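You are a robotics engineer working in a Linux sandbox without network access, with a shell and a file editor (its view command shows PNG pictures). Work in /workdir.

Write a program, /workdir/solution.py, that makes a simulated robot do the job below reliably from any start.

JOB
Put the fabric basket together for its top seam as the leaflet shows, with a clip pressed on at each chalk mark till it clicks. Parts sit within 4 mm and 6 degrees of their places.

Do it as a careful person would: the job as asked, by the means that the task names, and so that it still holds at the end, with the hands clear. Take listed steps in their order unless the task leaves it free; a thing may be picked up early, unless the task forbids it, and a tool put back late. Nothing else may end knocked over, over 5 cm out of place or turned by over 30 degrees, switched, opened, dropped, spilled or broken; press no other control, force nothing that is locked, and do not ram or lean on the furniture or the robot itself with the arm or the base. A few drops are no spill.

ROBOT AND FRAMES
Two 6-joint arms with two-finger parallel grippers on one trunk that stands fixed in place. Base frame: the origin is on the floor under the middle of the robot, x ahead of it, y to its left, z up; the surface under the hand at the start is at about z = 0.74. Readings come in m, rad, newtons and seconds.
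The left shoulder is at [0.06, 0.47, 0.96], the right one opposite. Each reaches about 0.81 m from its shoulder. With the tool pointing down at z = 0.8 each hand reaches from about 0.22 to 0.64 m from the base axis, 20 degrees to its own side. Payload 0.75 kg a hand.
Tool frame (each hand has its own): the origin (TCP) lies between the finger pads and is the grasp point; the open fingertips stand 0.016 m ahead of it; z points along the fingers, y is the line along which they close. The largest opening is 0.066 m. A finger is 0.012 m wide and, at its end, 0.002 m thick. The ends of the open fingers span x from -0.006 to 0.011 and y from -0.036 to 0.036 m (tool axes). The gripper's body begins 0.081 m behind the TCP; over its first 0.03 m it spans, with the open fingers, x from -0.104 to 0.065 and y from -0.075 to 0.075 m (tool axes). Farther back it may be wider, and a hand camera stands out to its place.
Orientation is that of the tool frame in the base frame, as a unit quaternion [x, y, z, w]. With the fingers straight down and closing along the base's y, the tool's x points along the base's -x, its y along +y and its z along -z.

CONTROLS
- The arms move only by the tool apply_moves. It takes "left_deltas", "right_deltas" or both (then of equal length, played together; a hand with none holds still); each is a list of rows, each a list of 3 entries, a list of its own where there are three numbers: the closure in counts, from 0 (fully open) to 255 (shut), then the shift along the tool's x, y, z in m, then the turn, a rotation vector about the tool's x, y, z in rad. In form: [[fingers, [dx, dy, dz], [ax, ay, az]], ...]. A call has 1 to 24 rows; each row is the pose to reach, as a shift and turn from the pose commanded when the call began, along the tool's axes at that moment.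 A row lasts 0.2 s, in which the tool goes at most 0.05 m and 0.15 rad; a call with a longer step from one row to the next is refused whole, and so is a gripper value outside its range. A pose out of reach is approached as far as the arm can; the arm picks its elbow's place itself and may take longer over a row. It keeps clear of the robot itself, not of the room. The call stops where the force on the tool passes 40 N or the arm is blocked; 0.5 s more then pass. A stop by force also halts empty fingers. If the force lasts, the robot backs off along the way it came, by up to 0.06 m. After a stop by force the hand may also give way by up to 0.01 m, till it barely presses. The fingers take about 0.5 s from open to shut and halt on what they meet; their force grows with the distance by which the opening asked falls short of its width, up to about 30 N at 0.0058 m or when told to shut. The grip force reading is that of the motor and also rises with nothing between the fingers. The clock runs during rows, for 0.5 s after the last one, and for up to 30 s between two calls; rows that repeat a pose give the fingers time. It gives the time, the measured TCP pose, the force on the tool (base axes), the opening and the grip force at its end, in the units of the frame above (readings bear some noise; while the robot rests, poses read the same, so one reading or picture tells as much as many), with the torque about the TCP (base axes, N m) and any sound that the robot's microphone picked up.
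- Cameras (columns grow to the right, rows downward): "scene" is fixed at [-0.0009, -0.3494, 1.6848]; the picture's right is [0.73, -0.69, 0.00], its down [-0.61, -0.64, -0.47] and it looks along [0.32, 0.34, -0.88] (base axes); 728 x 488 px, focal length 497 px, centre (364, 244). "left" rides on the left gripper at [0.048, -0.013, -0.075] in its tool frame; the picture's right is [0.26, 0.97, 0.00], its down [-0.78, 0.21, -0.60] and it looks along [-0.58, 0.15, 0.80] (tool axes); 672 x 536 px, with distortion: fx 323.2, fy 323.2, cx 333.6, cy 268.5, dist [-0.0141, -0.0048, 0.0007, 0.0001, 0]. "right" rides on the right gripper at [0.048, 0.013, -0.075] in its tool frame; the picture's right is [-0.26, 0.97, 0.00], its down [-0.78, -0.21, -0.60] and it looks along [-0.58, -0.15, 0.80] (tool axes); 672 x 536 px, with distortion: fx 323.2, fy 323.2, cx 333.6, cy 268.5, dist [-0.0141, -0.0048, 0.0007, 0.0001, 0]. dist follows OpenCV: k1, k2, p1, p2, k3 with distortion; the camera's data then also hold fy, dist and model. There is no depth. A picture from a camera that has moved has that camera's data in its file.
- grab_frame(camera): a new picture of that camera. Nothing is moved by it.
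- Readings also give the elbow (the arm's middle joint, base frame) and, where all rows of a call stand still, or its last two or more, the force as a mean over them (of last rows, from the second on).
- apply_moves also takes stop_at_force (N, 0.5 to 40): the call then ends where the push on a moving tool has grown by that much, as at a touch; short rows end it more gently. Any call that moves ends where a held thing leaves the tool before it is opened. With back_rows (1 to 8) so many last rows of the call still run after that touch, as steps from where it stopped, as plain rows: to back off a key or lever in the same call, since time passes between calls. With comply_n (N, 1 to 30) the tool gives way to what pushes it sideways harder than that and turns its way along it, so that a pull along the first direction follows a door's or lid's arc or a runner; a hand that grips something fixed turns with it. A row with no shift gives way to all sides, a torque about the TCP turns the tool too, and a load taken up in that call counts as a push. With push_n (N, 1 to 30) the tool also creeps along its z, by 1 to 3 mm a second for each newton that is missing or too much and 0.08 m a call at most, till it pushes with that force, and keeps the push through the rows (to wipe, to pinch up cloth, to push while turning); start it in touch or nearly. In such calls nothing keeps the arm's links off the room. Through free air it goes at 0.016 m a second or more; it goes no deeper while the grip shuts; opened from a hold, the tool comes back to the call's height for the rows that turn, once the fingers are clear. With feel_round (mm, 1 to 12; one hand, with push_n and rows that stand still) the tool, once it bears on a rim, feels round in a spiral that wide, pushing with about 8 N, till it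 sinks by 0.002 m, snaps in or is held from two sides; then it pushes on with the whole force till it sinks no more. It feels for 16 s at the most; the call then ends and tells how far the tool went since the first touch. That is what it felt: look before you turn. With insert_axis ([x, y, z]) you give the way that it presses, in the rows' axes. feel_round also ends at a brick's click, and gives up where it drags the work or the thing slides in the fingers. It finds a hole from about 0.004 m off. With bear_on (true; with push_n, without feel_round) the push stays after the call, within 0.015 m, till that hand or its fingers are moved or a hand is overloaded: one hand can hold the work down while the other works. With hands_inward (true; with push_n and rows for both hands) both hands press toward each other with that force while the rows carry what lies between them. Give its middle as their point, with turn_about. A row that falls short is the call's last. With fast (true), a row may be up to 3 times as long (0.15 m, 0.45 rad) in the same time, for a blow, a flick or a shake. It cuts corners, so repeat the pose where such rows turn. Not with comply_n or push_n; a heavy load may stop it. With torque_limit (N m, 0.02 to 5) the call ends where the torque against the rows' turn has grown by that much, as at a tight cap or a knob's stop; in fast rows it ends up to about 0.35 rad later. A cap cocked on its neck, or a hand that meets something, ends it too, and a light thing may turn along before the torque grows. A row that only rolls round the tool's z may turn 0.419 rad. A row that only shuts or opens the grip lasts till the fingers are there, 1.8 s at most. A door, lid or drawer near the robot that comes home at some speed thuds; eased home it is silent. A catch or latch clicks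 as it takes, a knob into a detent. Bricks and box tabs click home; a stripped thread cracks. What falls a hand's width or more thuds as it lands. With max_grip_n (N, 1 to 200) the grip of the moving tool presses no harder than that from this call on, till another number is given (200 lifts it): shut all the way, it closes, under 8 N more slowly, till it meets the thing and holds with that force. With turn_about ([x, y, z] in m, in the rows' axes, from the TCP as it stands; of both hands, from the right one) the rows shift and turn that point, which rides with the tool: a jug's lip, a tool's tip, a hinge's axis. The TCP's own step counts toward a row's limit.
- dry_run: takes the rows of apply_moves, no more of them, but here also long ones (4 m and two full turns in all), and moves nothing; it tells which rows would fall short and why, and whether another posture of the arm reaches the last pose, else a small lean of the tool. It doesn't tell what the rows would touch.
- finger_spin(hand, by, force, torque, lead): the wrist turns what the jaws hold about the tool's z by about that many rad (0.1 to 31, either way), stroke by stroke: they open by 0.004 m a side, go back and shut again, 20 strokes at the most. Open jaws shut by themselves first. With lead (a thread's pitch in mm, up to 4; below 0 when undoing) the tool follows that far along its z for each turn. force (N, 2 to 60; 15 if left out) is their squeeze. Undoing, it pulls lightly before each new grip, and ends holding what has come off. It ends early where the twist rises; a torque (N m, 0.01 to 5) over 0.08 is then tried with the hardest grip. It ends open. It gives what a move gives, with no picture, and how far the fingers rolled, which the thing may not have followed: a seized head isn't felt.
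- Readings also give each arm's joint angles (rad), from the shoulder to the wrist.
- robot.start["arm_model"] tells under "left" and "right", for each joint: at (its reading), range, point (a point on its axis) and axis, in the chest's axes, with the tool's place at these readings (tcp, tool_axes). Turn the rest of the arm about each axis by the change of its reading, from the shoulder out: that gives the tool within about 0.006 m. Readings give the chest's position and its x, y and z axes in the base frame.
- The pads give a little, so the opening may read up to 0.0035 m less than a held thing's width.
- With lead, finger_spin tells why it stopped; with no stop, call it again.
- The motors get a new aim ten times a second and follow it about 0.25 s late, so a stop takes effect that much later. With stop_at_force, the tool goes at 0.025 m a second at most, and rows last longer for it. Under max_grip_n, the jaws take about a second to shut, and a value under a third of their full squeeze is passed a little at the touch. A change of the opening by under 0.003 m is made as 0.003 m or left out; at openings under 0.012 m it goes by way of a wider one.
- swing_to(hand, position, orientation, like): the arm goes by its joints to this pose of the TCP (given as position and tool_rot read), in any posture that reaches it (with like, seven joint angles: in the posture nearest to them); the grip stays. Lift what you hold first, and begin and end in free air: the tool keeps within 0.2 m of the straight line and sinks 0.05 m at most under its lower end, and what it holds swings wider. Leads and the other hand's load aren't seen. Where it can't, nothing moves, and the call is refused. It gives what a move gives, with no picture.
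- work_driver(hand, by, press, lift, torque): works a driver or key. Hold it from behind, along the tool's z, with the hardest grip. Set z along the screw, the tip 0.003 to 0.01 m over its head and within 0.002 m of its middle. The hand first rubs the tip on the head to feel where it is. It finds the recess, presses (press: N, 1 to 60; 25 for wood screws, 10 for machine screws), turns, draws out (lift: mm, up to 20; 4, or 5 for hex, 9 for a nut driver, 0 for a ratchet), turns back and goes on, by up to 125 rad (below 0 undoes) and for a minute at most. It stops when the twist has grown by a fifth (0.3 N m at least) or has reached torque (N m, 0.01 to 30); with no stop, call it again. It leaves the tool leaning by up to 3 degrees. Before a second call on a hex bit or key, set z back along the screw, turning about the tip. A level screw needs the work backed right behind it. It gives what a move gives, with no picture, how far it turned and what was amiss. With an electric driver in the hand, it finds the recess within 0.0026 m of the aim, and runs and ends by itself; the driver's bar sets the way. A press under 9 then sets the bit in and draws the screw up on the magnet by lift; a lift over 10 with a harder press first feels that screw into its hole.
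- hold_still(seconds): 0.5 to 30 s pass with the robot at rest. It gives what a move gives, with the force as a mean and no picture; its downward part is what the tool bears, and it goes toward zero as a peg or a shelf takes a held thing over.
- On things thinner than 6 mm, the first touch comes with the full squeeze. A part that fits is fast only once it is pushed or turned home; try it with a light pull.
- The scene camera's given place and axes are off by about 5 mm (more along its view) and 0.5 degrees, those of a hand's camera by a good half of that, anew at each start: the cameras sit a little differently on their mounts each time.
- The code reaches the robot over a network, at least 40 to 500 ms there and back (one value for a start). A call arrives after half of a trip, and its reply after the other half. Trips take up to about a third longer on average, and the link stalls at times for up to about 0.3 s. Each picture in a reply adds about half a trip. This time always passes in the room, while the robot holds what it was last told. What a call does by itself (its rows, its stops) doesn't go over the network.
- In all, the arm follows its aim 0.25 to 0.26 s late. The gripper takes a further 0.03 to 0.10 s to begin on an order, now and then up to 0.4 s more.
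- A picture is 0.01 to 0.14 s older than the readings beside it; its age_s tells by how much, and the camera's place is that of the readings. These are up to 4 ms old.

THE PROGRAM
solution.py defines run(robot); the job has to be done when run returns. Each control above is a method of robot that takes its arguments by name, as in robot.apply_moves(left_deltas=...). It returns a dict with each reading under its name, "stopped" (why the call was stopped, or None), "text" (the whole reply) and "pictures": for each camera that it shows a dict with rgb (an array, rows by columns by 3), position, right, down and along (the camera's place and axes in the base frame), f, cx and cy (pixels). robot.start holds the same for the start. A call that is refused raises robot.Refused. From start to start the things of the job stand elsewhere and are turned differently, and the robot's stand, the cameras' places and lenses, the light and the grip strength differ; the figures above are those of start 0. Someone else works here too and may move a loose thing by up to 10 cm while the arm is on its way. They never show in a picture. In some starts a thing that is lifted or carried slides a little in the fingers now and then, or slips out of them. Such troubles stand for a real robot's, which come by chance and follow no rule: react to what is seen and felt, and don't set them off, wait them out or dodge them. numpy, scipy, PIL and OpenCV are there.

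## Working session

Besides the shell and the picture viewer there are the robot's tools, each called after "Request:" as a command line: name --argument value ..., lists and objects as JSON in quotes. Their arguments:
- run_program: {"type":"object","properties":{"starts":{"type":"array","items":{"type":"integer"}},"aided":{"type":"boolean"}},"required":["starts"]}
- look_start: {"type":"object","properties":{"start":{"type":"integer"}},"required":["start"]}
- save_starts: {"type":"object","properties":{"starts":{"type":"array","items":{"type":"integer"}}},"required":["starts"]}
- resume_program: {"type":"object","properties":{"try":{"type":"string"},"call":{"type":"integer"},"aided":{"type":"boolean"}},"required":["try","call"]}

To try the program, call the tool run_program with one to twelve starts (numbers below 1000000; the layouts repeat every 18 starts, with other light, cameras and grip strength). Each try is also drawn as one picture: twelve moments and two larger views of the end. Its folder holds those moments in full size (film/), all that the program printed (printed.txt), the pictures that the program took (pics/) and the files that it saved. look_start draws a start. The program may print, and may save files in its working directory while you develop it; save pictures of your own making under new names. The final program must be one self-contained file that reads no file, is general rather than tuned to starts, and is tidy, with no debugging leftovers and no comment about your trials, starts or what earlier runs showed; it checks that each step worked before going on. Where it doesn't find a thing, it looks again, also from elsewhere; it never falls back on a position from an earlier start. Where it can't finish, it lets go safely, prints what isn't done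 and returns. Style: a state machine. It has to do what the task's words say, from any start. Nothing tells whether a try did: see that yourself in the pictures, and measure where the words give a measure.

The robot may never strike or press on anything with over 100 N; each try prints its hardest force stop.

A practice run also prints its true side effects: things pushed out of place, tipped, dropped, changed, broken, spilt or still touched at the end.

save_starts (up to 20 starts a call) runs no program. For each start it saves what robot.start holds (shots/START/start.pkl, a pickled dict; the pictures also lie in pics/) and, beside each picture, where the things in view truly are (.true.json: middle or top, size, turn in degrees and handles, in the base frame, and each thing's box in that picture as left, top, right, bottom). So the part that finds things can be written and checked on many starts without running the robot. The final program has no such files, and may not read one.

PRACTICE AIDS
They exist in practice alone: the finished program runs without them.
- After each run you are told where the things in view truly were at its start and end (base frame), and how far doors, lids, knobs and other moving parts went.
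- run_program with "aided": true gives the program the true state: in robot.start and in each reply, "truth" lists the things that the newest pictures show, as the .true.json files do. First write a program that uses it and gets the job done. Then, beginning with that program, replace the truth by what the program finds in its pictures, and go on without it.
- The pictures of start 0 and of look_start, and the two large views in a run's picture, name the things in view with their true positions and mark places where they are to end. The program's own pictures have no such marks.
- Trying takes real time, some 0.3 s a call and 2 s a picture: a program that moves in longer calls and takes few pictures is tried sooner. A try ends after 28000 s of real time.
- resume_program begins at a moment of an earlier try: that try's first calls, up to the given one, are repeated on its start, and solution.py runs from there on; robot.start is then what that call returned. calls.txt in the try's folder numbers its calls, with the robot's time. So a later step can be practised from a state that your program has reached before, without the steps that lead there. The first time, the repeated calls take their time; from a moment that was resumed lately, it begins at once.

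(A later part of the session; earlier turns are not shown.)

```bash
cd /workdir && sed -n 300,450p src/g_job.py
```

```text
            arm.arrive(tool(0.11), arm.held.p)
            miss = self.watch_insert(insert)
            if np.abs(miss.p[:2]).max() < 0.0015 and miss.apart(Pose())[1] < 0.018:
                break
        arm.sink(tool(0.087))
        arm.sink(tool(self.lowest(tool, np.arange(insert.home + 0.002, 0.1, 0.001))), step=0.005, stop_at_force=14)
        if insert.part is LINING_PART:
            self.let_sink(arm)
        arm.fingers(AJAR)
        arm.line(arm.raised(arm.goal, TABLE + 0.15), step=0.015)
        arm.fingers(OPEN)
        return 'check_insert'

    def check_insert(self):
        insert = self.scene.inserts[0]
        shot, shell = self.locate(self.left, insert.after, 0.24, slant=15)
        home = shell.shifted(0, 0, insert.home)
        fit = fit_outline(shot, insert.part.model, home, (0.002, 0.002, 0.005, 0.03, 0.03, 0.02), (10, 5), [(insert.before.model, shell)])
        log('  check', f'{fit.share:.2f}', fit.count, pv(home.inv() * fit.pose))  #D
        draw(shot, [fit], 'check')  #D
        self.scene.inserts.pop(0)
        return self.next_step()

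    # ------------------------------------------------------------ states: the basket goes beside the rack

    def choose_bench(self):
        arm, rack = self.right, self.place['rack']
        self.park(self.left)
        arm.fingers(OPEN)
        self.see_clips(rack([-0.03, -0.2, 0.02]), 0.3, 0)
        xs = np.arange(max(0.42, rack.p[0] - 0.07), 0.515, 0.005)
        benches = [flat(x, rack.p[1] - 0.262, TABLE) for x in xs]

        def in_way(bench):
            return [p for p in self.scene.spots if (np.abs(bench.inv()(p)[:2]) < [0.125, 0.097]).all()]

        self.bench = min(benches, key=lambda b: len(in_way(b)) + abs(b.p[0] - 0.46))
        blocking = in_way(self.bench)
        log('  bench', pp(self.bench), np.array(blocking) * 1000)  #D
        self.scene.spots.sort(key=lambda p: not any(p is b for b in blocking))
        return 'take_clip' if blocking else 'take_basket'

    def take_basket(self):
        arm = self.right
        arm.fingers(OPEN)
        basket = upright(self.locate(arm, BASKET_PART, 0.25, slant=40)[1])
        wall = [(SIDE_WALL, flat(*self.place['rack'].p))]

        def merit(option):
            start, end = basket * option[0], self.bench * option[1] * option[0]
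            room = arm.leeway(start, start.shifted(0, 0, 0.06), end, end.shifted(0, 0, 0.135))
            return min(room, 0.2) - 0.003 * slope(start) - 10 * (room < 0 or clearance(end, 0.04, wall) < 0.01)

        grips = wall_grips(0.0905, 0.0655, 0.09, (0, 12, -12, 20, -20, 28, -28, 35, -35, 42, -42))
        hold, self.target = max(((h, f) for h in grips for f in FLIPS), key=merit)
        self.pick_up(arm, BASKET_PART, basket, hold, 0.009)
        return 'put_basket'

    def put_basket(self):
        arm, target = self.right, self.bench * self.target
        arm.travel(target.shifted(0, 0, 0.03) * arm.held.inv(), 0.025)
        shot = arm.look()
        fit = self.in_hand(arm, shot, (0.003, 0.002, 0.05))
        draw(shot, [fit], 'held')  #D
        if fit.share > 0.6:
            arm.held = arm.now.inv() * fit.pose
        arm.line(target.shifted(0, 0, -0.002) * arm.held.inv(), step=0.004)
        arm.fingers(0.036)
        self.withdraw(arm)
        self.place['shell'] = upright(target, TABLE) * (HALF_TURN if target.R[0, 0] < 0 else Pose())
        self.scene.on_bench = True
        self.calibrate(arm, BASKET_PART, ((0.24, 0, 25), (0.22, 80, 25), (0.22, -80, 25)))
        return self.next_step()

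    # ------------------------------------------------------------ states: stiffeners and handles

    def sheet_plan(self, sheet, pose):
        """A grip from which the camera sees the sheet's leading corner, and the way round in the wall to go with it."""
        arm, options = self.right, []
        obstacles = [(SIDE_WALL, flat(*self.place['rack'].p))]
        for tilt, extra in product((0, 10, 20, 28, 35), (0, 0.0008)):
            lead = 0.036 + (0.0018 + extra) * tilt * (sheet.height + 0.085) / 0.177
            along = max(sheet.length / 2 - lead, -0.022 if sheet.model is HANDLE else 0.02 - sheet.length / 2)
            hold = pinch([along, 0, sheet.height - 0.003 - 10 * along ** 2 * (sheet.model is HANDLE)], 0, rad(tilt))
            for start, wall in product((pose, pose * HALF_TURN), (sheet.wall, sheet.wall * HALF_TURN)):
                end = self.place['shell'] * wall * Pose([0, 0, RIM]) * hold
                room = arm.leeway(start * hold, (start * hold).shifted(0, 0, 0.035),
                                  end.shifted(0, 0, 0.03), end.shifted(0, 0, max(0.02 - sheet.height, sheet.level - RIM)))
                if room > -0.04 and clearance(end, AJAR, obstacles) > 0:
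                    options.append((min(room, 0.18) - (0.003 + extra) * tilt, start, hold, wall))
        if not options:
            raise Blocked(f'the {sheet.name} is out of reach')
        return max(options, key=lambda option: option[0])[1:]

    def take_sheet(self):
        arm, sheet = self.right, self.scene.sheets[0]
        arm.fingers(OPEN)
        if self.setbacks:
            self.locate(arm, RACK_PART, 0.3)
        shot = arm.look_at((self.place['rack'] * sheet.in_rack)([0, 0, 0.6 * sheet.height]), 0.23, 20 * (self.setbacks % 3), 35)
        rack = fit_outline(shot, RACK, self.place['rack'], (0.004, 0.004, 0.002, 0.006, 0.006, 0.02), (12, 5), self.scene.waiting())
        log('  rack', f'{rack.share:.2f}', rack.count, pv(self.place['rack'].inv() * rack.pose))  #D
        self.place['rack'] = upright(rack.pose, TABLE)
        slot = rack.pose * sheet.in_rack
        fit = fit_outline(shot, sheet.model, slot, (0.006, 0.001, 0.001, 0.03, 0.005, 0.006), (16, 6),
                          self.scene.waiting()[1:] + [(RACK, rack.pose)], pivot=(0, 0, 0.01))
        log('  sheet', f'{fit.share:.2f}', fit.count, pv(slot.inv() * fit.pose))  #D
        draw(shot, [rack, fit], 'sheet')  #D
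        if rack.share < 0.45 or fit.share < 0.45:
            raise Setback(f'the {sheet.name} is not in its slot')
        pose, hold, self.target = self.sheet_plan(sheet, upright(slot * Pose(slot.inv()(fit.pose([0, 0, 0.01])) * [1, 0.5, 0])))
        arm.fingers(0.03)
        arm.travel(arm.raised(pose * hold, (pose * hold).p[2] + 0.04))
        self.grasp(arm, sheet.model, pose, hold, 0.002)
        got = arm.held.inv()
        arm.held = Pose(got.p * [1, 0, 1], ry(turn_of(got.R @ hold.R.T)[1]) @ hold.R).inv()
        arm.rise(0.035, 0.006)
        log('      lifted', (arm.now.p - arm.goal.p) * 1000, arm.force)  #D
        return 'put_sheet'

    def see_held_sheet(self, shot):
        """Refits the held sheet, and tells by how much it has swung in the fingers."""
        arm = self.right
        fit = self.in_hand(arm, shot, (0.002, 0.0004, 0.025), [(BASKET, self.place['shell'])])
        draw(shot, [fit, Fit(self.place['shell'])], 'held')  #D
        if fit.share < 0.5:
            raise Setback(f'the {self.scene.sheets[0].name} does not hang in the hand as it should')
        swing = fit.pose.apart(arm.now * arm.held)[1]
        arm.held = arm.now.inv() * fit.pose
        return swing

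    def see_gap(self, shot):
        """Refits the basket to the part of its rim where the held sheet's leading corner goes."""
        arm, sheet = self.right, self.scene.sheets[0]
        spot = self.target([sheet.length / 2 - 0.0006 * slope(arm.held), 0, RIM])
        fit = match_rim(shot, self.place['shell'], spot, [(arm.load, arm.now * arm.held)])
        log('  gap', f'{fit.share:.2f}', fit.count, self.target.R.T @ (self.place['shell'].inv() * fit.pose).p * 1000)  #D
        draw(shot, [Fit(arm.now * arm.held), fit], 'over')  #D
        if fit.share > 0.6 and fit.count > 12:
            self.place['shell'] = fit.pose

    def put_sheet(self):
        """The tilted sheet goes in by its leading corner, slides up to the rib there, and is set level."""
        arm, sheet = self.right, self.scene.sheets[0]
        aside, twist = ((0, 0), (0, 0), (0.8, 0), (-0.8, 0), (0, 0.6), (0, -0.6))[self.setbacks % 6]

        def corner(ahead, height, out=0.0, lift=0.01):
            return Pose([sheet.length / 2 + ahead, aside / 1000 + out, RIM + height], rz(rad(twist)) @ ry(lift / sheet.length))

        def tool(*where, **how):
            return self.place['shell'] * self.target * corner(*where, **how) * sheet.corner.inv() * arm.held.inv()
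```

```bash
cd /workdir && cat src/a_geom.py src/c_models.py src/d_hand.py
```

```text
from functools import lru_cache
from itertools import product

import numpy as np
import cv2
from scipy.optimize import least_squares
from scipy.spatial.transform import Rotation

rad = np.radians
DOWN = np.diag([-1.0, 1.0, -1.0])
UP = np.array([0.0, 0.0, 1.0])


# ---------------------------------------------------------------- geometry

def turn(vector):
    return cv2.Rodrigues(np.asarray(vector, float))[0]


def turn_of(R):
    return Rotation.from_matrix(R).as_rotvec()


def rx(a):
    return turn([a, 0, 0])


def ry(a):
    return turn([0, a, 0])


def rz(a):
    return turn([0, 0, a])


def unit(v):
    return v / (np.linalg.norm(v, axis=-1, keepdims=True) + 1e-12)


def wrap(a, period=2 * np.pi):
    return (a + period / 2) % period - period / 2


class Pose:
    """A rigid placement: position p and rotation R."""

    def __init__(self, p=(0, 0, 0), R=None):
        self.p = np.array(p, float)
        self.R = np.eye(3) if R is None else np.array(R, float)

    def __mul__(self, other):
        return Pose(self.p + self.R @ other.p, self.R @ other.R)

    def __call__(self, points):
        return np.asarray(points, float) @ self.R.T + self.p

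    def inv(self):
        return Pose(-self.R.T @ self.p, self.R.T)

    def shifted(self, *d):
        return Pose(self.p + np.ravel(d), self.R)

    def turned(self, R, about):
        """Turned by R, given in the outer axes, about an outer point."""
        return Pose(about + R @ (self.p - about), R @ self.R)

    def toward(self, other, share):
        return Pose(self.p + share * (other.p - self.p),
                    self.R @ turn(share * turn_of(self.R.T @ other.R)))

    def apart(self, other):
        return np.linalg.norm(self.p - other.p), np.linalg.norm(turn_of(self.R.T @ other.R))

    @property
    def yaw(self):
        return np.arctan2(self.R[1, 0], self.R[0, 0])

    @property
    def tilt(self):
        return np.arccos(np.clip(self.R[2, 2], -1, 1))


def flat(x, y, z, yaw=0.0):
    return Pose([x, y, z], rz(yaw))


# ---------------------------------------------------------------- the parts (mm, origin under the middle)

TABLE, BOARD, RAIL, MAT, RIM = 0.74, 0.748, 0.753, 0.748, 0.1
MARKS = (-63, -21, 21, 63)
CLIP_RAILS, SLOTS = (-108, -48), (12, 66, 116)


def add_shell(m):
    m.block((-94, -69, 0), (94, 69, 4), 'red', outline='')
    for s in (-1, 1):
        m.block((-92, s * 70, 0.4), (92, s * 67, 100), 'red', 1.4, 'x', 5)
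        m.block((s * 95, -67, 0.4), (s * 92, 67, 100), 'red', 1.4, 'y', 5)
        for x in MARKS:
            m.block((x - 1.35, s * 70.4, 72), (x + 1.35, s * 66.6, 100.4), 'chalk', spacing=3)
        for t in (-1, 1):
            m.edge((s * 88.7, t * 63.7, 6), (s * 88.7, t * 63.7, 94), (s, 0, 0), (0, t, 0), 6.3, 'red')
    return m


def add_lining(m, z=0, ribs='xyz'):
    m.block((-87, -62, z), (87, 62, z + 3), 'cloth', outline='')
    for s in (-1, 1):
        m.block((-87, s * 63.5, z), (87, s * 61, z + 96), 'cloth', 1.1, 'x', 9)
        m.block((s * 88.5, -62, z), (s * 86, 62, z + 96), 'cloth', 1.1, 'y', 9)
        for t in (-1, 1):
            m.block((s * 86.5, t * 63.5, z + 5), (s * 78.5, t * 66.5, z + 94), 'cloth', 1, ribs)
            m.block((s * 88.5, t * 61.5, z + 5), (s * 91.5, t * 53.5, z + 94), 'cloth', 1, ribs)
    return m


def add_pad(m):
    m.block((-83.5, -58.5, 0), (83.5, 58.5, 4), 'red', 1.5, 'xy', 3)
    return m.block((-13, -2, 4), (13, 2, 34), 'tab', 1, spacing=2)


def basket_model(padded):
    m = add_lining(add_shell(Model()), 4, 'xy')
    for s in (-1, 1):
        m.block((-92, s * 67, 4), (92, s * 63.5, 94), 'gap', outline='')
        m.block((s * 92, -67, 4), (s * 88.5, 67, 94), 'gap', outline='')
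    if padded:
        m.block((-83.5, -58.5, 7), (83.5, 58.5, 11), 'red', outline='')
    return m.done()


def rack_model():
    m = Model(8).block((-142.5, -142.5, 0), (142.5, 142.5, 7.9), 'wood', outline='')
    m.block((-140.3, -140.3, 7.9), (140.3, 140.3, 8), 'felt', outline='xy', margin=3)
    for x in CLIP_RAILS:
        m.block((x - 4.2, -119.5, 8), (x + 4.2, 119.5, 32), 'wood', 0.6, 'xyz', 1.5)
    for x in SLOTS:
        for s in (-1, 1):
            m.block((x + s * 1.7, -140, 8), (x + s * 9, 140, 30), 'wood', 0.6, 'y', 2)
    return m.done()


def card_model(length, height):
    return Model(2.5).block((-length / 2, -1, 0), (length / 2, 1, height), 'card', 0.2, margin=0.5).done()


def handle_model(ro=52, ri=32, zo=50.5, zi=53):
    m = Model(2.5)
    for s in (-1, 1):
        m.block((s * ri, -1, 0), (s * ro, 1, zo), 'strap', 0.2, 'z', 0.5)
        for t in (-1, 1):
            m.edge((s * (ri + 1), t * 0.8, 0.2), (s * (ro - 1), t * 0.8, 0.2), (0, t, 0), (0, 0, -1), 0.2, 'strap')
    for a in rad(np.arange(-85, 90, 10)):
        m.block((-0.088 * ro, -1, ri), (0.088 * ro, 1, ro), 'strap', 0.2, 'x', 1.5, 3.5, Pose([0, 0, zo], ry(a)))
    return m.done()


def clip_model(L=7, H=33, hw=6, lo=8, li=5.5, lz=19, sz=21, nz=24.5):
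    m = Model(1.5).block((-L, -hw, lz), (L, hw, H), 'green', 0.1).block((-L, -lo + 1, lz), (L, lo - 1, (sz + nz) / 2), 'green', 0.1, 'z')
    for s in (-1, 1):
        m.block((-L, s * li, 3), (L, s * lo, sz), 'green', 0.1, 'xz')
        m.block((-L, s * (li + 1.2), 0), (L, s * lo, 3), 'green', 0.1)
    return m.done()


SHELL, LINING, PAD = add_shell(Model()).done(), add_lining(Model()).done(), add_pad(Model()).done()
LINED, BASKET = basket_model(False), basket_model(True)
RACK, CLIP, HANDLE = rack_model(), clip_model(), handle_model()
LONG_CARD, SHORT_CARD = card_model(154, 92), card_model(104, 58)


def obstacle(*blocks):
    m = Model().block(*blocks[0], 'solid', outline='z', spacing=1000)
    for low, high in blocks[1:]:
        m.block(low, high, 'solid', outline='')
    return m.done()


WALLS = [((-95, s * 61, 0), (95, s * 71, 100)) for s in (-1, 1)] + [((s * 86, -70, 0), (s * 95, 70, 100)) for s in (-1, 1)]
BASKET_BULK = obstacle(((-95, -70, 0), (95, 70, 11)), ((-15, -4, 0), (15, 4, 42)), *WALLS)
HANDLE_BULK = obstacle(((-52, -3, 0), (52, 3, 82)), ((-38, -3, 0), (38, 3, 104)))
CLIP_BULK, SPOT_BULK = obstacle(((-7, -8, 0), (7, 8, 33))), obstacle(((-14, -14, 0), (14, 14, 43)))
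SHELL_BULK, MAT_BULK = obstacle(*WALLS), obstacle(((-260, -180, 0), (260, 180, 110)))
HAND_BULK = obstacle(((-106, -76, -230), (66, 76, 16)))
SIDE_WALL = obstacle(((-600, -700, 0), (600, -432, 800)))
STREWN_BULK = obstacle(((-200, -190, 0), (0, 230, 46)))


def rim_pattern(points):
    """For places (mm) on the rim's level: masks of the shell, the open gap, the lining, the marks and the rim's borders."""
    x, y = np.abs(points[..., 0]), np.abs(points[..., 1])
    out = np.hypot(np.maximum(x - 88.7, 0), np.maximum(y - 63.7, 0)) + np.minimum(np.maximum(x - 88.7, y - 63.7), 0) - 3.3
    into = 4.5 - np.hypot(np.maximum(x - 84, 0), np.maximum(y - 59, 0))
    ribs = (np.abs(x - 82.5) < 4) & (np.abs(y - 65) < 1.5) | (np.abs(x - 90) < 1.5) & (np.abs(y - 57.5) < 4)
    shell, chalk = np.abs(out - 1.5) < 1.5, np.abs(np.abs(x - 42) - 21) < 1.35
    borders = [b & (side * (x - y - 25) > 0) for b in (np.abs(out - 4) < 1, np.abs(into - 3.5) < 1) for side in (-1, 1)]
    return [shell & ~chalk, (out < 0) & (into < 0) & ~ribs, (np.abs(into - 1.25) < 1.25) | ribs, shell & chalk] + borders


def match_rim(shot, basket, spot, others, half=36, reach=12):
    """Shifts the basket till the pattern of its rim around a spot explains the picture's colours best.

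    half is in mm, reach in quarters of a mm. The share of the fit is that of the colours' variance.
    """
    cells = np.arange(-4 * half, 4 * half + 1) / 4
    grid = np.stack(np.meshgrid(cells, cells, [0]), -1)[:, :, 0] + 1000 * spot
    at = shot.project(basket(grid / 1000))
    seen = cv2.erode(shot.sample(shot.uncovered(others), at), np.ones((2 * reach + 1,) * 2)) > 0.99
    masks = [(m & seen).astype(np.float32)[reach:-reach, reach:-reach] for m in rim_pattern(grid)]
    n = np.array([m.sum() + 1e-3 for m in masks])[:, None, None]
    r, g, _ = cv2.split(shot.sample(shot.rgb, at))
    explained = total = 0
    for image in (np.maximum(r, g), np.maximum(r - g, 0)):
        sums = np.array([cv2.matchTemplate(image, m, cv2.TM_CCORR) for m in masks])
        mean = sums.sum(0) ** 2 / n.sum()
        explained += (sums ** 2 / n).sum(0) - mean
        total += cv2.matchTemplate(image ** 2, sum(masks), cv2.TM_CCORR) - mean
    shifts = lattice(reach / 4000, 0.00025, (0, 1, 0), (1, 0, 0))
    shares = (explained / (total + 1)).ravel()
    best = (shares - 4000 * (shifts ** 2).sum(1)).argmax()
    return Fit(basket * Pose(shifts[best]), shares[best], int(n[:3].min() / 16))


# ---------------------------------------------------------------- the hand as its camera sees it

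def camera_mount(side):
    s = 1 if side == 'right' else -1
    u, _, v = np.linalg.svd(np.array([[-0.2565 * s, 0.9665, 0.001], [-0.7763, -0.206 * s, -0.5957],
                                      [-0.5759, -0.153 * s, 0.803]]).T)
    return Pose([0.0483, 0.0127 * s, -0.0748], u @ v)


# A finger in mm of the tool frame, y counted outward from its pad: hulls, then three straight edges.
FINGER_HULLS = (
    [(9, 0, 14), (-2, 0, 14), (9, 1.5, 14), (-2, 1.5, 14), (14.5, 12, -14), (14, 1, -14), (-22, 4, -48), (-22, 20, -48),
     (14, 2, -48), (14, 24, -48)],
    [(x, y, z) for x, z, low, high in ((14.5, -16, 1, 12), (22, -42, 4, 24), (27.5, -48, 5, 27), (28, -54, 5, 27),
                                       (20, -64, 3, 27), (-24, -64, 3, 27)) for y in (low, high)],
    [(x, y, z) for x, z in ((19, -58), (19, -70), (-30, -58), (-30, -70)) for y in (-2, 34)])
FINGER_EDGES = (((6.5, 0, 13.6), (0.5, -0.15, 13.3), 5), ((-3.4, 0.4, 9), (-16.3, 3.8, -30), 20),
                ((9.6, 1.1, 10), (14, 10.3, -11), 20))


def hide_fingers(shot, tool, gap, margin=5):
    mask = np.zeros((shot.h, shot.w), np.uint8)
    for s in (-1, 1):
        for hull in FINGER_HULLS:
            at = shot.project(tool(np.array(hull) * [1, s, 1] / 1000 + [0, s * gap / 2, 0]))
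            cv2.fillConvexPoly(mask, cv2.convexHull(np.round(at).astype(np.int32)), 1)
    mask = cv2.dilate(mask, cv2.getStructuringElement(cv2.MORPH_ELLIPSE, (2 * margin + 1,) * 2))
    mask[:2] = mask[-2:] = mask[:, :2] = mask[:, -2:] = 1
    shot.free = (1 - mask).astype(np.float32)


def white_balance(picture, side):
    """The gains that give the open fingers their usual grey."""
    shot = Shot(picture, camera_mount(side))
    hide_fingers(shot, Pose(), 0.066, 0)
    grey = np.median(shot.rgb[cv2.erode(1 - shot.free, np.ones((15, 15))) > 0.5], 0) + 1
    return np.clip(np.array([1.06, 1, 0.97]) * grey[1] / grey, 0.85, 1.15) ** 0.8


def find_mount(picture, side, gap):
    """Where the camera sits on the hand, from the edges of the open fingers. Gives pose and share."""
    shot, nominal = Shot(picture), camera_mount(side)
    P, T, inner = [], [], []
    for s in (-1, 1):
        for a, b, n in FINGER_EDGES:
            line = np.linspace(a, b, n) * [1, s, 1] / 1000 + [0, s * gap / 2, 0]
            P.append(line)
            T.append(np.tile(line[-1] - line[0], (n, 1)))
            inner.append(np.tile([0.002, s * (gap / 2 + 0.003), -0.005], (n, 1)))
    P, T, inner = np.vstack(P), np.vstack(T), np.vstack(inner)
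    spread = np.array([0.002, 0.002, 0.003, 0.007, 0.007, 0.007])
    x = np.zeros(6)

    def seen(x, points=P):
        shot.camera = Pose(nominal.p + x[:3], turn(x[3:]) @ nominal.R)
        return shot.project(points)

    for reach in (22, 14, 8, 4, 2):
        at = seen(x)
        normal = unit((seen(x, P + 0.01 * T) - at)[:, ::-1] * [1, -1])
        normal *= np.sign(((at - seen(x, inner)) * normal).sum(1))[:, None]
        offset, clear = find_edges(shot, at, normal, [('light', -1)] * len(P), reach)
        goal = at + offset[:, None] * normal
        for width in np.geomspace(reach, max(0.2 * reach, 0.7), 5):
            miss = ((goal - seen(x)) * normal).sum(1)
            J = np.stack([((seen(x + 1e-6 * e) - seen(x)) * normal).sum(1) / 1e-6 for e in np.eye(6)], 1)
            weight = ramp(clear, 0.05, 0.3) / (1 + (miss / width) ** 2) / (1 + width) ** 2
            x = x + np.linalg.solve(J.T @ (J * weight[:, None]) + np.diag(spread ** -2),
                                    J.T @ (weight * miss) - x / spread ** 2)
    seen(x)
    return shot.camera, np.mean((np.abs(miss) < 1.5) & (clear > 0.1))


@lru_cache
def hand_points(gap):
    """Points on the hand's surface (tool frame), and the room that each of them needs."""
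    sections = np.array([(16, -3, 9, 0, 2), (-14, -11, 15, 0, 12), (-48, -22, 28, 3, 27), (-78, -22, 22, 0, 32)])
    points = []
    for z in (16, 12, 8, 3, -3, -10, -20, -30, -40, -50, -64):
        _, x0, x1, y0, y1 = (np.interp(-z, -sections[:, 0], column) for column in sections.T)
        points += [(x, s * (500 * gap + y), z) for x in np.linspace(x0, x1, 4) for y in (y0, y1) for s in (-1, 1)]
    for low, high in (((-22, -76, -102), (22, 76, -78)), ((40, -28, -92), (66, 28, -68)),
                      ((-106, -30, -140), (-48, 30, -88)), ((-32, -34, -215), (32, 34, -102))):
        box = np.stack(np.meshgrid(*(np.linspace(a, b, int((b - a) / 16) + 2) for a, b in zip(low, high))), -1).reshape(-1, 3)
        points += list(box[((box == low) | (box == high)).any(1)])
    points = np.array(points) / 1000
    return points, np.interp(-points[:, 2], (-0.016, 0.08), (0.0005, 0.006))


def clearance(pose, gap, obstacles, carried=np.zeros((0, 3))):
    """How much room (m) the hand has to spare at a pose, with the points that it carries."""
    points, need = hand_points(gap)
    points, need = pose(np.vstack([points, carried])), np.r_[need, np.zeros(len(carried))]
    room = points[:, 2] - TABLE
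    for model, place in obstacles:
        local = place.inv()(points)
        near = (np.abs(local - model.bounds.mean(0)) < np.ptp(model.bounds, axis=0) / 2 + 0.03).all(1)
        if near.any():
            room[near] = np.minimum(room[near], -model.depth_in(local[near]))
    return min(0.024, (room - need).min())
```

```bash
cd /workdir && cat src/b_vision.py
```

```text
# ---------------------------------------------------------------- pictures

def ramp(x, low, high):
    return np.clip((x - low) / (high - low), 0, 1)


class Shot:
    """A picture with its camera model and soft colour classes."""

    def __init__(self, picture, camera=None, balance=(1, 1, 1)):
        self.rgb = picture['rgb'] * np.array(balance, np.float32)
        self.h, self.w = self.rgb.shape[:2]
        u, _, v = np.linalg.svd(np.column_stack([picture[k] for k in ('right', 'down', 'along')]))
        self.read = Pose(picture['position'], u @ v)
        self.camera = camera or self.read
        self.f = np.array([picture['f'], picture.get('fy', picture['f'])])
        self.c = np.array([picture['cx'], picture['cy']]) - 0.5
        self.dist = np.array(picture.get('dist', np.zeros(5)), float)
        self.free = np.ones((self.h, self.w), np.float32)
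        self.maps = {}

    def distort(self, x):
        k1, k2, p1, p2, k3 = self.dist
        a, b = x[..., 0], x[..., 1]
        r2 = np.minimum(a * a + b * b, 4.0)
        k = 1 + r2 * (k1 + r2 * (k2 + r2 * k3))
        return np.stack([a * k + 2 * p1 * a * b + p2 * (r2 + 2 * a * a),
                         b * k + p1 * (r2 + 2 * b * b) + 2 * p2 * a * b], -1)

    def project(self, points):
        x = (points - self.camera.p) @ self.camera.R
        return self.distort(x[..., :2] / np.maximum(x[..., 2:], 1e-3)) * self.f + self.c

    def rays(self, pixels):
        seen = (np.asarray(pixels, float) - self.c) / self.f
        x = seen.copy()
        for _ in range(4):
            x += seen - self.distort(x)
        return unit(np.concatenate([x, np.ones_like(x[..., :1])], -1) @ self.camera.R.T)

    def on_level(self, pixels, z):
        d = self.rays(pixels)
        return self.camera.p + d * (z - self.camera.p[2]) / np.minimum(d[..., 2:], -1e-3)

    def sample(self, image, pixels):
        at = np.asarray(pixels, np.float32)
        rows = at.reshape(-1, at.shape[-2] if at.ndim > 2 else 1, 2)
        got = cv2.remap(image, rows, None, cv2.INTER_LINEAR, borderMode=cv2.BORDER_CONSTANT)
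        return got.reshape(at.shape[:-1] + image.shape[2:])

    def uncovered(self, things):
        """The part of the picture that neither the fingers nor some things hide."""
        free = self.free.copy()
        for model, pose in things:
            for at in np.clip(self.project(pose(model.corners)), -2000, 2000):
                cv2.fillConvexPoly(free, cv2.convexHull(np.round(at).astype(np.int32)), 0)
        return free

    def colour(self, name):
        if name not in self.maps:
            r, g, b = cv2.split(cv2.GaussianBlur(self.rgb, (0, 0), 0.7))
            top = np.maximum(np.maximum(r, g), b) + 8
            if name == 'red':
                m = ramp((r - g) / top, 0.16, 0.3) * ramp((g - b) / np.maximum(r - b, 1), 0.5, 0.3)
            elif name == 'deep red':
                m = self.colour('red') * ramp((r - g) / top, 0.15, 0.45)
            elif name == 'green':
                m = ramp((g - r) / top, 0.02, 0.2) * ramp((g - b) / top, 0.06, 0.17)
            elif name == 'stripes':
                level = np.log(r + 15)
                slope = np.hypot(cv2.Sobel(level, -1, 1, 0), cv2.Sobel(level, -1, 0, 1))
                busy = cv2.medianBlur(np.clip(400 * slope, 0, 255).astype(np.uint8), 11)
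                m = ramp(busy, 32.0, 70.0) * ramp(cv2.GaussianBlur((r - b) / top, (0, 0), 2), 0.27, 0.17)
            elif name == 'felt':
                m = ramp((r - b) / top, 0.2, 0.05) * ramp(g / np.percentile(g[self.free > 0], 70), 0.85, 0.65)
            elif name == 'cool':
                m = ramp((r - g) / top, 0.4, 0.0)
            elif name == 'warm':
                m = ramp((r - b) / top, 0.0, 0.4)
            elif name == 'grey':
                m = ramp((top - 8 - np.minimum(np.minimum(r, g), b)) / top, 0.35, 0.12)
            elif name == 'light':
                m = np.log(g + 12) / 1.2
            self.maps[name] = m.astype(np.float32)
        return self.maps[name]


CORNERS = np.array([[x, y, z] for x in (-0.5, 0.5) for y in (-0.5, 0.5) for z in (0, 1)])
BOX_EDGES = np.array([(a, b) for a in range(8) for b in range(a) if a ^ b in (1, 2, 4)])


class Model:
    """A rigid thing made of blocks (given in mm), with the outline samples that a camera may see of it."""

    def __init__(self, spacing=4.0):
        self.spacing = spacing
        self.blocks, self.rows = [], []

    def block(self, low, high, kind, rounding=0.0, outline='xyz', margin=0.0, spacing=None, place=Pose()):
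        low, high, r = np.minimum(low, high), np.maximum(low, high), rounding
        self.blocks.append((place((low + high) / 2) / 1000, (high - low) / 2000, place.R, kind))
        for axis in ['xyz'.index(a) for a in outline]:
            i, j = (axis + 1) % 3, (axis + 2) % 3
            for si in (-1, 1):
                for sj in (-1, 1):
                    a = np.zeros(3)
                    a[i] = high[i] - r if si > 0 else low[i] + r
                    a[j] = high[j] - r if sj > 0 else low[j] + r
                    b = a.copy()
                    a[axis], b[axis] = low[axis] + r + margin, high[axis] - r - margin
                    self.edge(place(a), place(b), si * place.R[:, i], sj * place.R[:, j], r, kind, spacing)
        return self

    def edge(self, a, b, n1, n2, r, kind, spacing=None):
        """An edge between faces with the normals n1 and n2, rounded with radius r about a-b."""
        a, b = np.array(a, float), np.array(b, float)
        n = max(1, int(round(np.linalg.norm(b - a) / (spacing or self.spacing))))
        for s in (np.arange(n) + 0.5) / n:
            self.rows.append(((a + s * (b - a)) / 1000, unit(b - a), n1, n2, r / 1000, kind))

    def done(self):
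        self.P, self.T, self.N1, self.N2, self.r, self.of = (np.array(c) for c in zip(*self.rows))
        self.middle, self.half, self.axes, self.kind = (np.array(c) for c in zip(*self.blocks))
        self.corners = self.middle[:, None] + ((2 * CORNERS - [0, 0, 1]) * self.half[:, None]) @ self.axes.transpose(0, 2, 1)
        self.bounds = np.array([self.corners.min((0, 1)), self.corners.max((0, 1))])
        return self

    def hit(self, origin, d):
        """Distance to, and kind of, the first block along each ray."""
        start = np.einsum('bi,bij->bj', origin - self.middle, self.axes)
        way = (d @ self.axes).transpose(1, 0, 2)
        inv = 1 / np.where(np.abs(way) < 1e-9, 1e-9, way)
        t1, t2 = (-self.half - start) * inv, (self.half - start) * inv
        near, far = np.minimum(t1, t2).max(2), np.maximum(t1, t2).min(2)
        near = np.where((near < far) & (near > 0), near, np.inf)
        first = near.argmin(1)
        depth = near[np.arange(len(d)), first]
        return depth, np.where(np.isfinite(depth), self.kind[first], '')

    def depth_in(self, points):
        """How deep each point lies in the model; outside, minus its distance."""
        d = np.abs(((points[None] - self.middle[:, None]) @ self.axes)) - self.half[:, None]
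        return -(np.linalg.norm(np.maximum(d, 0), axis=2) + np.minimum(d.max(2), 0)).min(0)


# What tells the inner side of an outline from its outer side: a colour class and its sign.
CONTRAST = {('red', ''): ('red', 1), ('red', 'cloth'): ('cool', -1), ('red', 'gap'): ('light', 1),
            ('chalk', 'red'): ('cool', 1), ('cloth', ''): (None, 0), ('cloth', 'red'): ('cool', 1),
            ('cloth', 'gap'): ('light', 1), ('tab', 'red'): ('cool', 1), ('green', ''): ('green', 1),
            ('card', ''): (None, 0), ('card', 'red'): ('cool', 1), ('card', 'wood'): ('warm', -1),
            ('card', 'gap'): ('light', 1), ('card', 'felt'): ('light', 1),
            ('strap', ''): ('cool', -1), ('strap', 'red'): (None, 0), ('strap', 'wood'): ('red', 1),
            ('wood', 'felt'): ('warm', 1), ('felt', 'wood'): ('warm', -1)}


def outline(shot, model, pose, others=()):
    """The visible outline samples: model points, picture places, outward normals, contrasts."""
    eye = pose.inv()(shot.camera.p)
    view = unit(model.P - eye)
    rim = (view * model.N1).sum(1) * (view * model.N2).sum(1) < 0
    T, r, of = model.T[rim], model.r[rim], model.of[rim]
    out = unit(np.cross(T, view[rim]))
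    out *= np.sign((out * (model.N1 + model.N2)[rim]).sum(1))[:, None]
    P = model.P[rim] + r[:, None] * out
    if len(P) == 0:
        return P, P[:, :2], P[:, :2], []
    at = shot.project(pose(P))
    along = shot.project(pose(P + 0.001 * T)) - at
    normal = unit(along[:, ::-1] * [1, -1])
    normal *= np.sign((normal * (shot.project(pose(P + 0.001 * out)) - at)).sum(1))[:, None]
    depth = np.linalg.norm(P - eye, axis=1)
    keep = (shot.sample(shot.free, at) > 0.99) & (np.linalg.norm(along, axis=1) > 0.05 / depth)
    keep &= (pose(P) - shot.camera.p) @ shot.camera.R[:, 2] > 0.02
    P, of, at, normal, depth, out, r = (x[keep] for x in (P, of, at, normal, depth, out, r))
    sides = []
    for offset in (-0.0003 + 0 * r, 0.0004 + 0.42 * r + 0.002 * depth):
        rays = unit(pose(P + offset[:, None] * out) - shot.camera.p)
        best, kind = np.full(len(P), np.inf), np.full(len(P), '', 'U8')
        for thing, place in ((model, pose),) + tuple(others):
            t, k = thing.hit(place.inv()(shot.camera.p), rays @ place.R)
            kind, best = np.where(t < best, k, kind), np.minimum(t, best)
        sides.append((best, kind))
    (near, inner), (beside, outer) = sides
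    rules = [CONTRAST.get((a, b), CONTRAST.get((a, '')) if a != b else None) for a, b in zip(of, outer)]
    keep = (inner == of) & (near > depth - 0.02) & (beside > depth - 0.004)
    keep &= np.array([x is not None for x in rules], bool)
    return P[keep], at[keep], normal[keep], [x for x, k in zip(rules, keep) if k]


def edge_scores(shot, at, normal, rules, reach):
    """Along each sample's normal, in half pixels: the offsets, how well an edge fits there, and the colours."""
    s = np.arange(-reach - 3, reach + 3.25, 0.5)
    tangent = normal[:, ::-1] * [1, -1]
    lines = [at[:, None] + s[None, :, None] * normal[:, None] + k * tangent[:, None] for k in (-1, 0, 1)]
    rgb = sum(shot.sample(shot.rgb, x) for x in lines) / 3
    a, b = rgb[:, 5:-7], rgb[:, 7:-5]
    change = np.linalg.norm(b - a, axis=2) / (0.5 * (a + b).max(2) + 25)
    score = np.tanh(4 * change) + 0.3 * np.minimum(change, 1)
    for name in {r[0] for r in rules} - {None}:
        rows = np.array([r[0] == name for r in rules])
        sign = np.array([r[1] for r in rules])[rows, None]
        m = sum(shot.sample(shot.colour(name), x[rows]) for x in lines) / 3
        drop = sign * (m[:, 2:-10] + m[:, 4:-8] - m[:, 8:-4] - m[:, 10:-2]) / 2
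        score[rows] = score[rows] * 0.6 * ramp(drop, -0.15, 0.3) + 0.5 * ramp(drop, 0, 0.9)
    return s[6:-6], score * (shot.sample(shot.free, lines[1])[:, 6:-6] > 0.99), rgb


def find_edges(shot, at, normal, rules, reach):
    """For each sample, the offset of the best edge along its normal, and how clear that edge is."""
    s, score, rgb = edge_scores(shot, at, normal, rules, reach)
    best = (score * np.exp(-0.5 * (s / (1.2 * reach)) ** 2)).argmax(1)
    rows = np.arange(len(at))
    clear = score[rows, best] * (best > 0) * (best < len(s) - 1)
    window = rgb[rows[:, None], best[:, None] + np.arange(13)]
    across = unit(window[:, 9:12].mean(1) - window[:, 1:4].mean(1))
    slope = np.maximum((np.diff(window, axis=1) * across[:, None]).sum(2), 0) ** 2 + 1e-6
    place = (np.arange(12) - 5.5) / 2
    offset = np.zeros(len(at))
    for _ in range(3):
        weight = slope * np.exp(-0.5 * ((place - offset[:, None]) / 1.3) ** 2)
        offset = (weight * place).sum(1) / weight.sum(1)
    return s[best] + offset, clear


def best_shift(s, score, J, middle, spread):
    """The small move that puts the most samples on edges at once, by a narrowing random search."""
    chance = np.random.default_rng(0)
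    cover = np.linalg.inv(J.T @ J / len(J) / (0.4 * s[-1]) ** 2 + np.diag(spread ** -2))
    x, rows = np.zeros(6), np.arange(len(J))
    for _ in range(9):
        tries = x + chance.standard_normal((500, 6)) @ np.linalg.cholesky(cover).T
        tries[0] = x
        blur = np.clip(0.35 * np.sqrt(((J @ cover) * J).sum(1).mean()), 0.5, 4)
        wide = cv2.dilate(score, np.ones((1, 2 * int(blur) + 1)))
        soft = np.pad(cv2.GaussianBlur(wide, (0, 1), blur, sigmaY=0.1), ((0, 0), (1, 1)))
        cells = np.clip(np.round(2 * (tries @ J.T - s[0])).astype(int) + 1, 0, len(s) + 1)
        merit = 0.6 * soft[rows, cells].sum(1) - 0.5 * (((tries - middle) / spread) ** 2).sum(1)
        elite = tries[np.argsort(-merit)[:20]]
        x = 0.5 * (elite[0] + elite.mean(0))
        cover = 0.2 * cover + 0.8 * (elite - x).T @ (elite - x) / len(elite)
    return x


class Fit:
    """A fitted pose, with the share and number of the outline samples that lie on edges."""

    def __init__(self, pose, share=0.0, count=0):
        self.pose, self.share, self.count = pose, share, count


def fit_outline(shot, model, pose, spread, reaches=(14, 6), others=(), anchor=None, pivot=(0, 0, 0)):
    """Moves a model until its outline lies on the picture's edges.

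    spread: how far it may plausibly lie from the anchor, along (m) and about (rad) its own axes at the pivot.
    reaches: the widths (pixels) of the searches before the fine fit.
    """
    centre, spread = Pose(pivot), np.array(spread, float)
    anchor = (anchor or pose) * centre
    result = Fit(pose)

    def slopes():
        now = shot.project(pose(P))
        ways = list(np.eye(3)) + [np.cross(e, P - centre.p) for e in np.eye(3)]
        off = (pose * centre).inv() * anchor
        return now, np.stack([((shot.project(pose(P + 1e-5 * d)) - now) * normal).sum(1) / 1e-5 for d in ways], 1), \
            np.r_[off.p, turn_of(off.R)]

    for stage, reach in enumerate(tuple(reaches) + (2.5, 2)):
        P, at, normal, rules = outline(shot, model, pose, others)
        if len(P) < 8:
            return Fit(pose)
        if stage < len(reaches):
            s, score, _ = edge_scores(shot, at, normal, rules, reach)
            x = best_shift(s, score.astype(np.float32), *slopes()[1:], spread)
            pose = pose * centre * Pose(x[:3], turn(x[3:])) * centre.inv()
            continue
        offset, clear = find_edges(shot, at, normal, rules, reach)
        goal = at + offset[:, None] * normal
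        trust = ramp(clear, 0.1, 0.5)
        for width in (2.0, 1.3, 0.9, 0.7):
            now, J, middle = slopes()
            miss = ((goal - now) * normal).sum(1)
            weight = trust / (1 + (miss / width) ** 2) ** 2 / (0.5 + width) ** 2
            x = np.linalg.solve(J.T @ (J * weight[:, None]) + np.diag(spread ** -2),
                                J.T @ (weight * miss) + middle / spread ** 2)
            pose = pose * centre * Pose(x[:3], turn(x[3:])) * centre.inv()
        good = (np.abs(miss) < 1.2) & (trust > 0.3)
        result = Fit(pose, good.mean(), int(good.sum()))
        result.debug = (now, goal, good, P, miss, normal)  #D
    return result


def box_sums(shot, images, size, places, level):
    """Sums of quarter-size images over the silhouettes of an upright box at many places (x, y, yaw), in m2."""
    c = CORNERS * size
    cos, sin = np.cos(places[:, 2:]), np.sin(places[:, 2:])
    corners = np.stack([places[:, :1] + cos * c[:, 0] - sin * c[:, 1], places[:, 1:2] + sin * c[:, 0] + cos * c[:, 1],
                        level + c[:, 2] + 0 * cos], -1)
    depth = (corners - shot.camera.p) @ shot.camera.R[:, 2]
    at = (shot.project(corners) / 4).astype(np.float32)
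    h, w = images[0].shape
    top, bottom = np.clip(at[..., 1].min(1), 0, h - 0.01), np.clip(at[..., 1].max(1), 0, h - 0.01)
    rows = top[:, None] + (bottom - top)[:, None] * np.linspace(0.04, 0.96, 12, dtype=np.float32)
    a, b = at[:, BOX_EDGES[:, 0], None], at[:, BOX_EDGES[:, 1], None]
    t = (rows[:, None] - a[..., 1]) / (b[..., 1] - a[..., 1] + 1e-4)
    x, crossed = a[..., 0] + t * (b[..., 0] - a[..., 0]), (t >= 0) & (t <= 1)
    left = np.clip(np.where(crossed, x, w).min(1), 0, w).round().astype(int)
    right = np.maximum(np.clip(np.where(crossed, x, 0).max(1), 0, w).round().astype(int), left)
    scale = (bottom - top) * (4 * depth.mean(1) / shot.f[0]) ** 2 * (depth.min(1) > 0.03)
    totals = [np.pad(image.cumsum(1), ((0, 0), (1, 0))) for image in images]
    return [(total[rows.astype(int), right] - total[rows.astype(int), left]).mean(1) * scale for total in totals]


def search_box(shots, colour, size, level, around, reach, count=3):
    """The likeliest places of an upright box of some colour, within reach of a point."""
    size, halo = np.array(size), np.array([0.04, 0.04, 0.03])
    images = [[cv2.resize(m, None, fx=0.25, fy=0.25, interpolation=cv2.INTER_AREA)
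               for m in (shot.colour(colour) * shot.free, shot.free)] for shot in shots]

    def merit(places):
        total = 0
        for shot, pair in zip(shots, images):
            inside, area = box_sums(shot, pair, size, places, level)
            wide, = box_sums(shot, pair[:1], size + halo, places, level - 0.015)
            total = total + inside - 0.4 * area - 0.5 * (wide - inside)
        return total

    def grid(xs, yaws):
        return np.stack(np.meshgrid(xs, xs, yaws), -1).reshape(-1, 3)

    places = grid(np.arange(-reach, reach + 0.01, 0.025), rad(np.arange(0, 180, 22.5))) + [around[0], around[1], 0]
    merits, found = merit(places), []
    for _ in range(count):
        best = places[merits.argmax()]
        merits[(np.hypot(*(places - best)[:, :2].T) < 0.06) & (np.abs(wrap(places[:, 2] - best[2], np.pi)) < 0.6)] = -1
        for step in (0.008, 0.003):
            near = best + grid(np.arange(-2, 3) * step, np.arange(-2, 3) * step * 15)
            best = near[merit(near).argmax()]
        found.append(flat(best[0], best[1], level, best[2]))
    return found


class Patch:
    """The part of a picture around a point, as evidence for a green thing: 1 for, -1 against, 0 where it may be hidden."""

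    def __init__(self, shot, point, per_mm, others=()):
        self.shot, self.point, self.half = shot, point, int(50 * per_mm)
        self.reach = int(27 * per_mm)
        distance = np.linalg.norm(point - shot.camera.p)
        self.step = shot.f[0] / ((point - shot.camera.p) @ shot.camera.R[:, 2]) / 1000 / per_mm
        self.centre = shot.project(point)
        cells = np.arange(-self.half, self.half + 1)
        at = self.centre + self.step * np.stack(np.meshgrid(cells, cells), -1)
        self.green, seen = shot.sample(shot.colour('green'), at), shot.sample(shot.free, at)
        rays = shot.rays(at[::3, ::3])
        for model, pose in others:
            depth, _ = model.hit(pose.inv()(shot.camera.p), rays.reshape(-1, 3) @ pose.R)
            level = shot.camera.p[2] + depth * rays[..., 2].ravel()
            hidden = ((depth < distance + 0.004) & (level > point[2] - 0.012)).reshape(rays.shape[:2])
            seen = seen * (1 - cv2.resize(cv2.dilate(hidden.astype(np.float32), np.ones((2, 2))), seen.shape))
        self.evidence = (self.green - (1 - self.green) * seen).astype(np.float32)
        self.area = per_mm ** -2

    def silhouette(self, model, pose, half):
        mask = np.zeros((2 * half + 1,) * 2, np.uint8)
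        for at in (self.shot.project(pose(model.corners)) - self.centre) / self.step + half:
            cv2.fillConvexPoly(mask, cv2.convexHull(np.round(8 * at).astype(np.int32)), 1, cv2.LINE_8, 3)
        return mask.astype(np.float32)

    def scores(self, model, poses, shifts, slack):
        """The evidence (mm2) inside the silhouette, for each pose and each shift of it; slack is in cells."""
        at = (self.shot.project(self.point + shifts) - self.centre) / self.step + self.half - self.reach
        sums = (cv2.matchTemplate(self.evidence, self.silhouette(model, pose, self.reach), cv2.TM_CCORR) for pose in poses)
        return self.area * np.array([self.shot.sample(cv2.dilate(s, np.ones((2 * slack + 1,) * 2)), at) for s in sums])

    def overlap(self, model, pose):
        """The share of the silhouette and of the green just around it on which both agree."""
        mask = self.silhouette(model, pose, self.half)
        near = cv2.dilate(mask, np.ones((self.reach // 3,) * 2))
        both = (mask * self.green).sum()
        return both / ((mask * np.abs(self.evidence)).sum() + ((near - mask) * self.green).sum() + 30 / self.area)


def best_match(patches, model, poses, shifts, slack=0, bonus=0.0):
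    """The pose, shifted, whose silhouettes agree best with all patches, and its number."""
    scores = sum(patch.scores(model, poses, shifts, slack) for patch in patches) + bonus
    i, j = np.unravel_index(scores.argmax(), scores.shape)
    return poses[i].shifted(shifts[j]), i


def lattice(reach, step, a=(1, 0, 0), b=(0, 1, 0)):
    s = np.arange(-reach, reach + step / 2, step)
    return (s[:, None, None] * a + s[None, :, None] * b).reshape(-1, 3)
```

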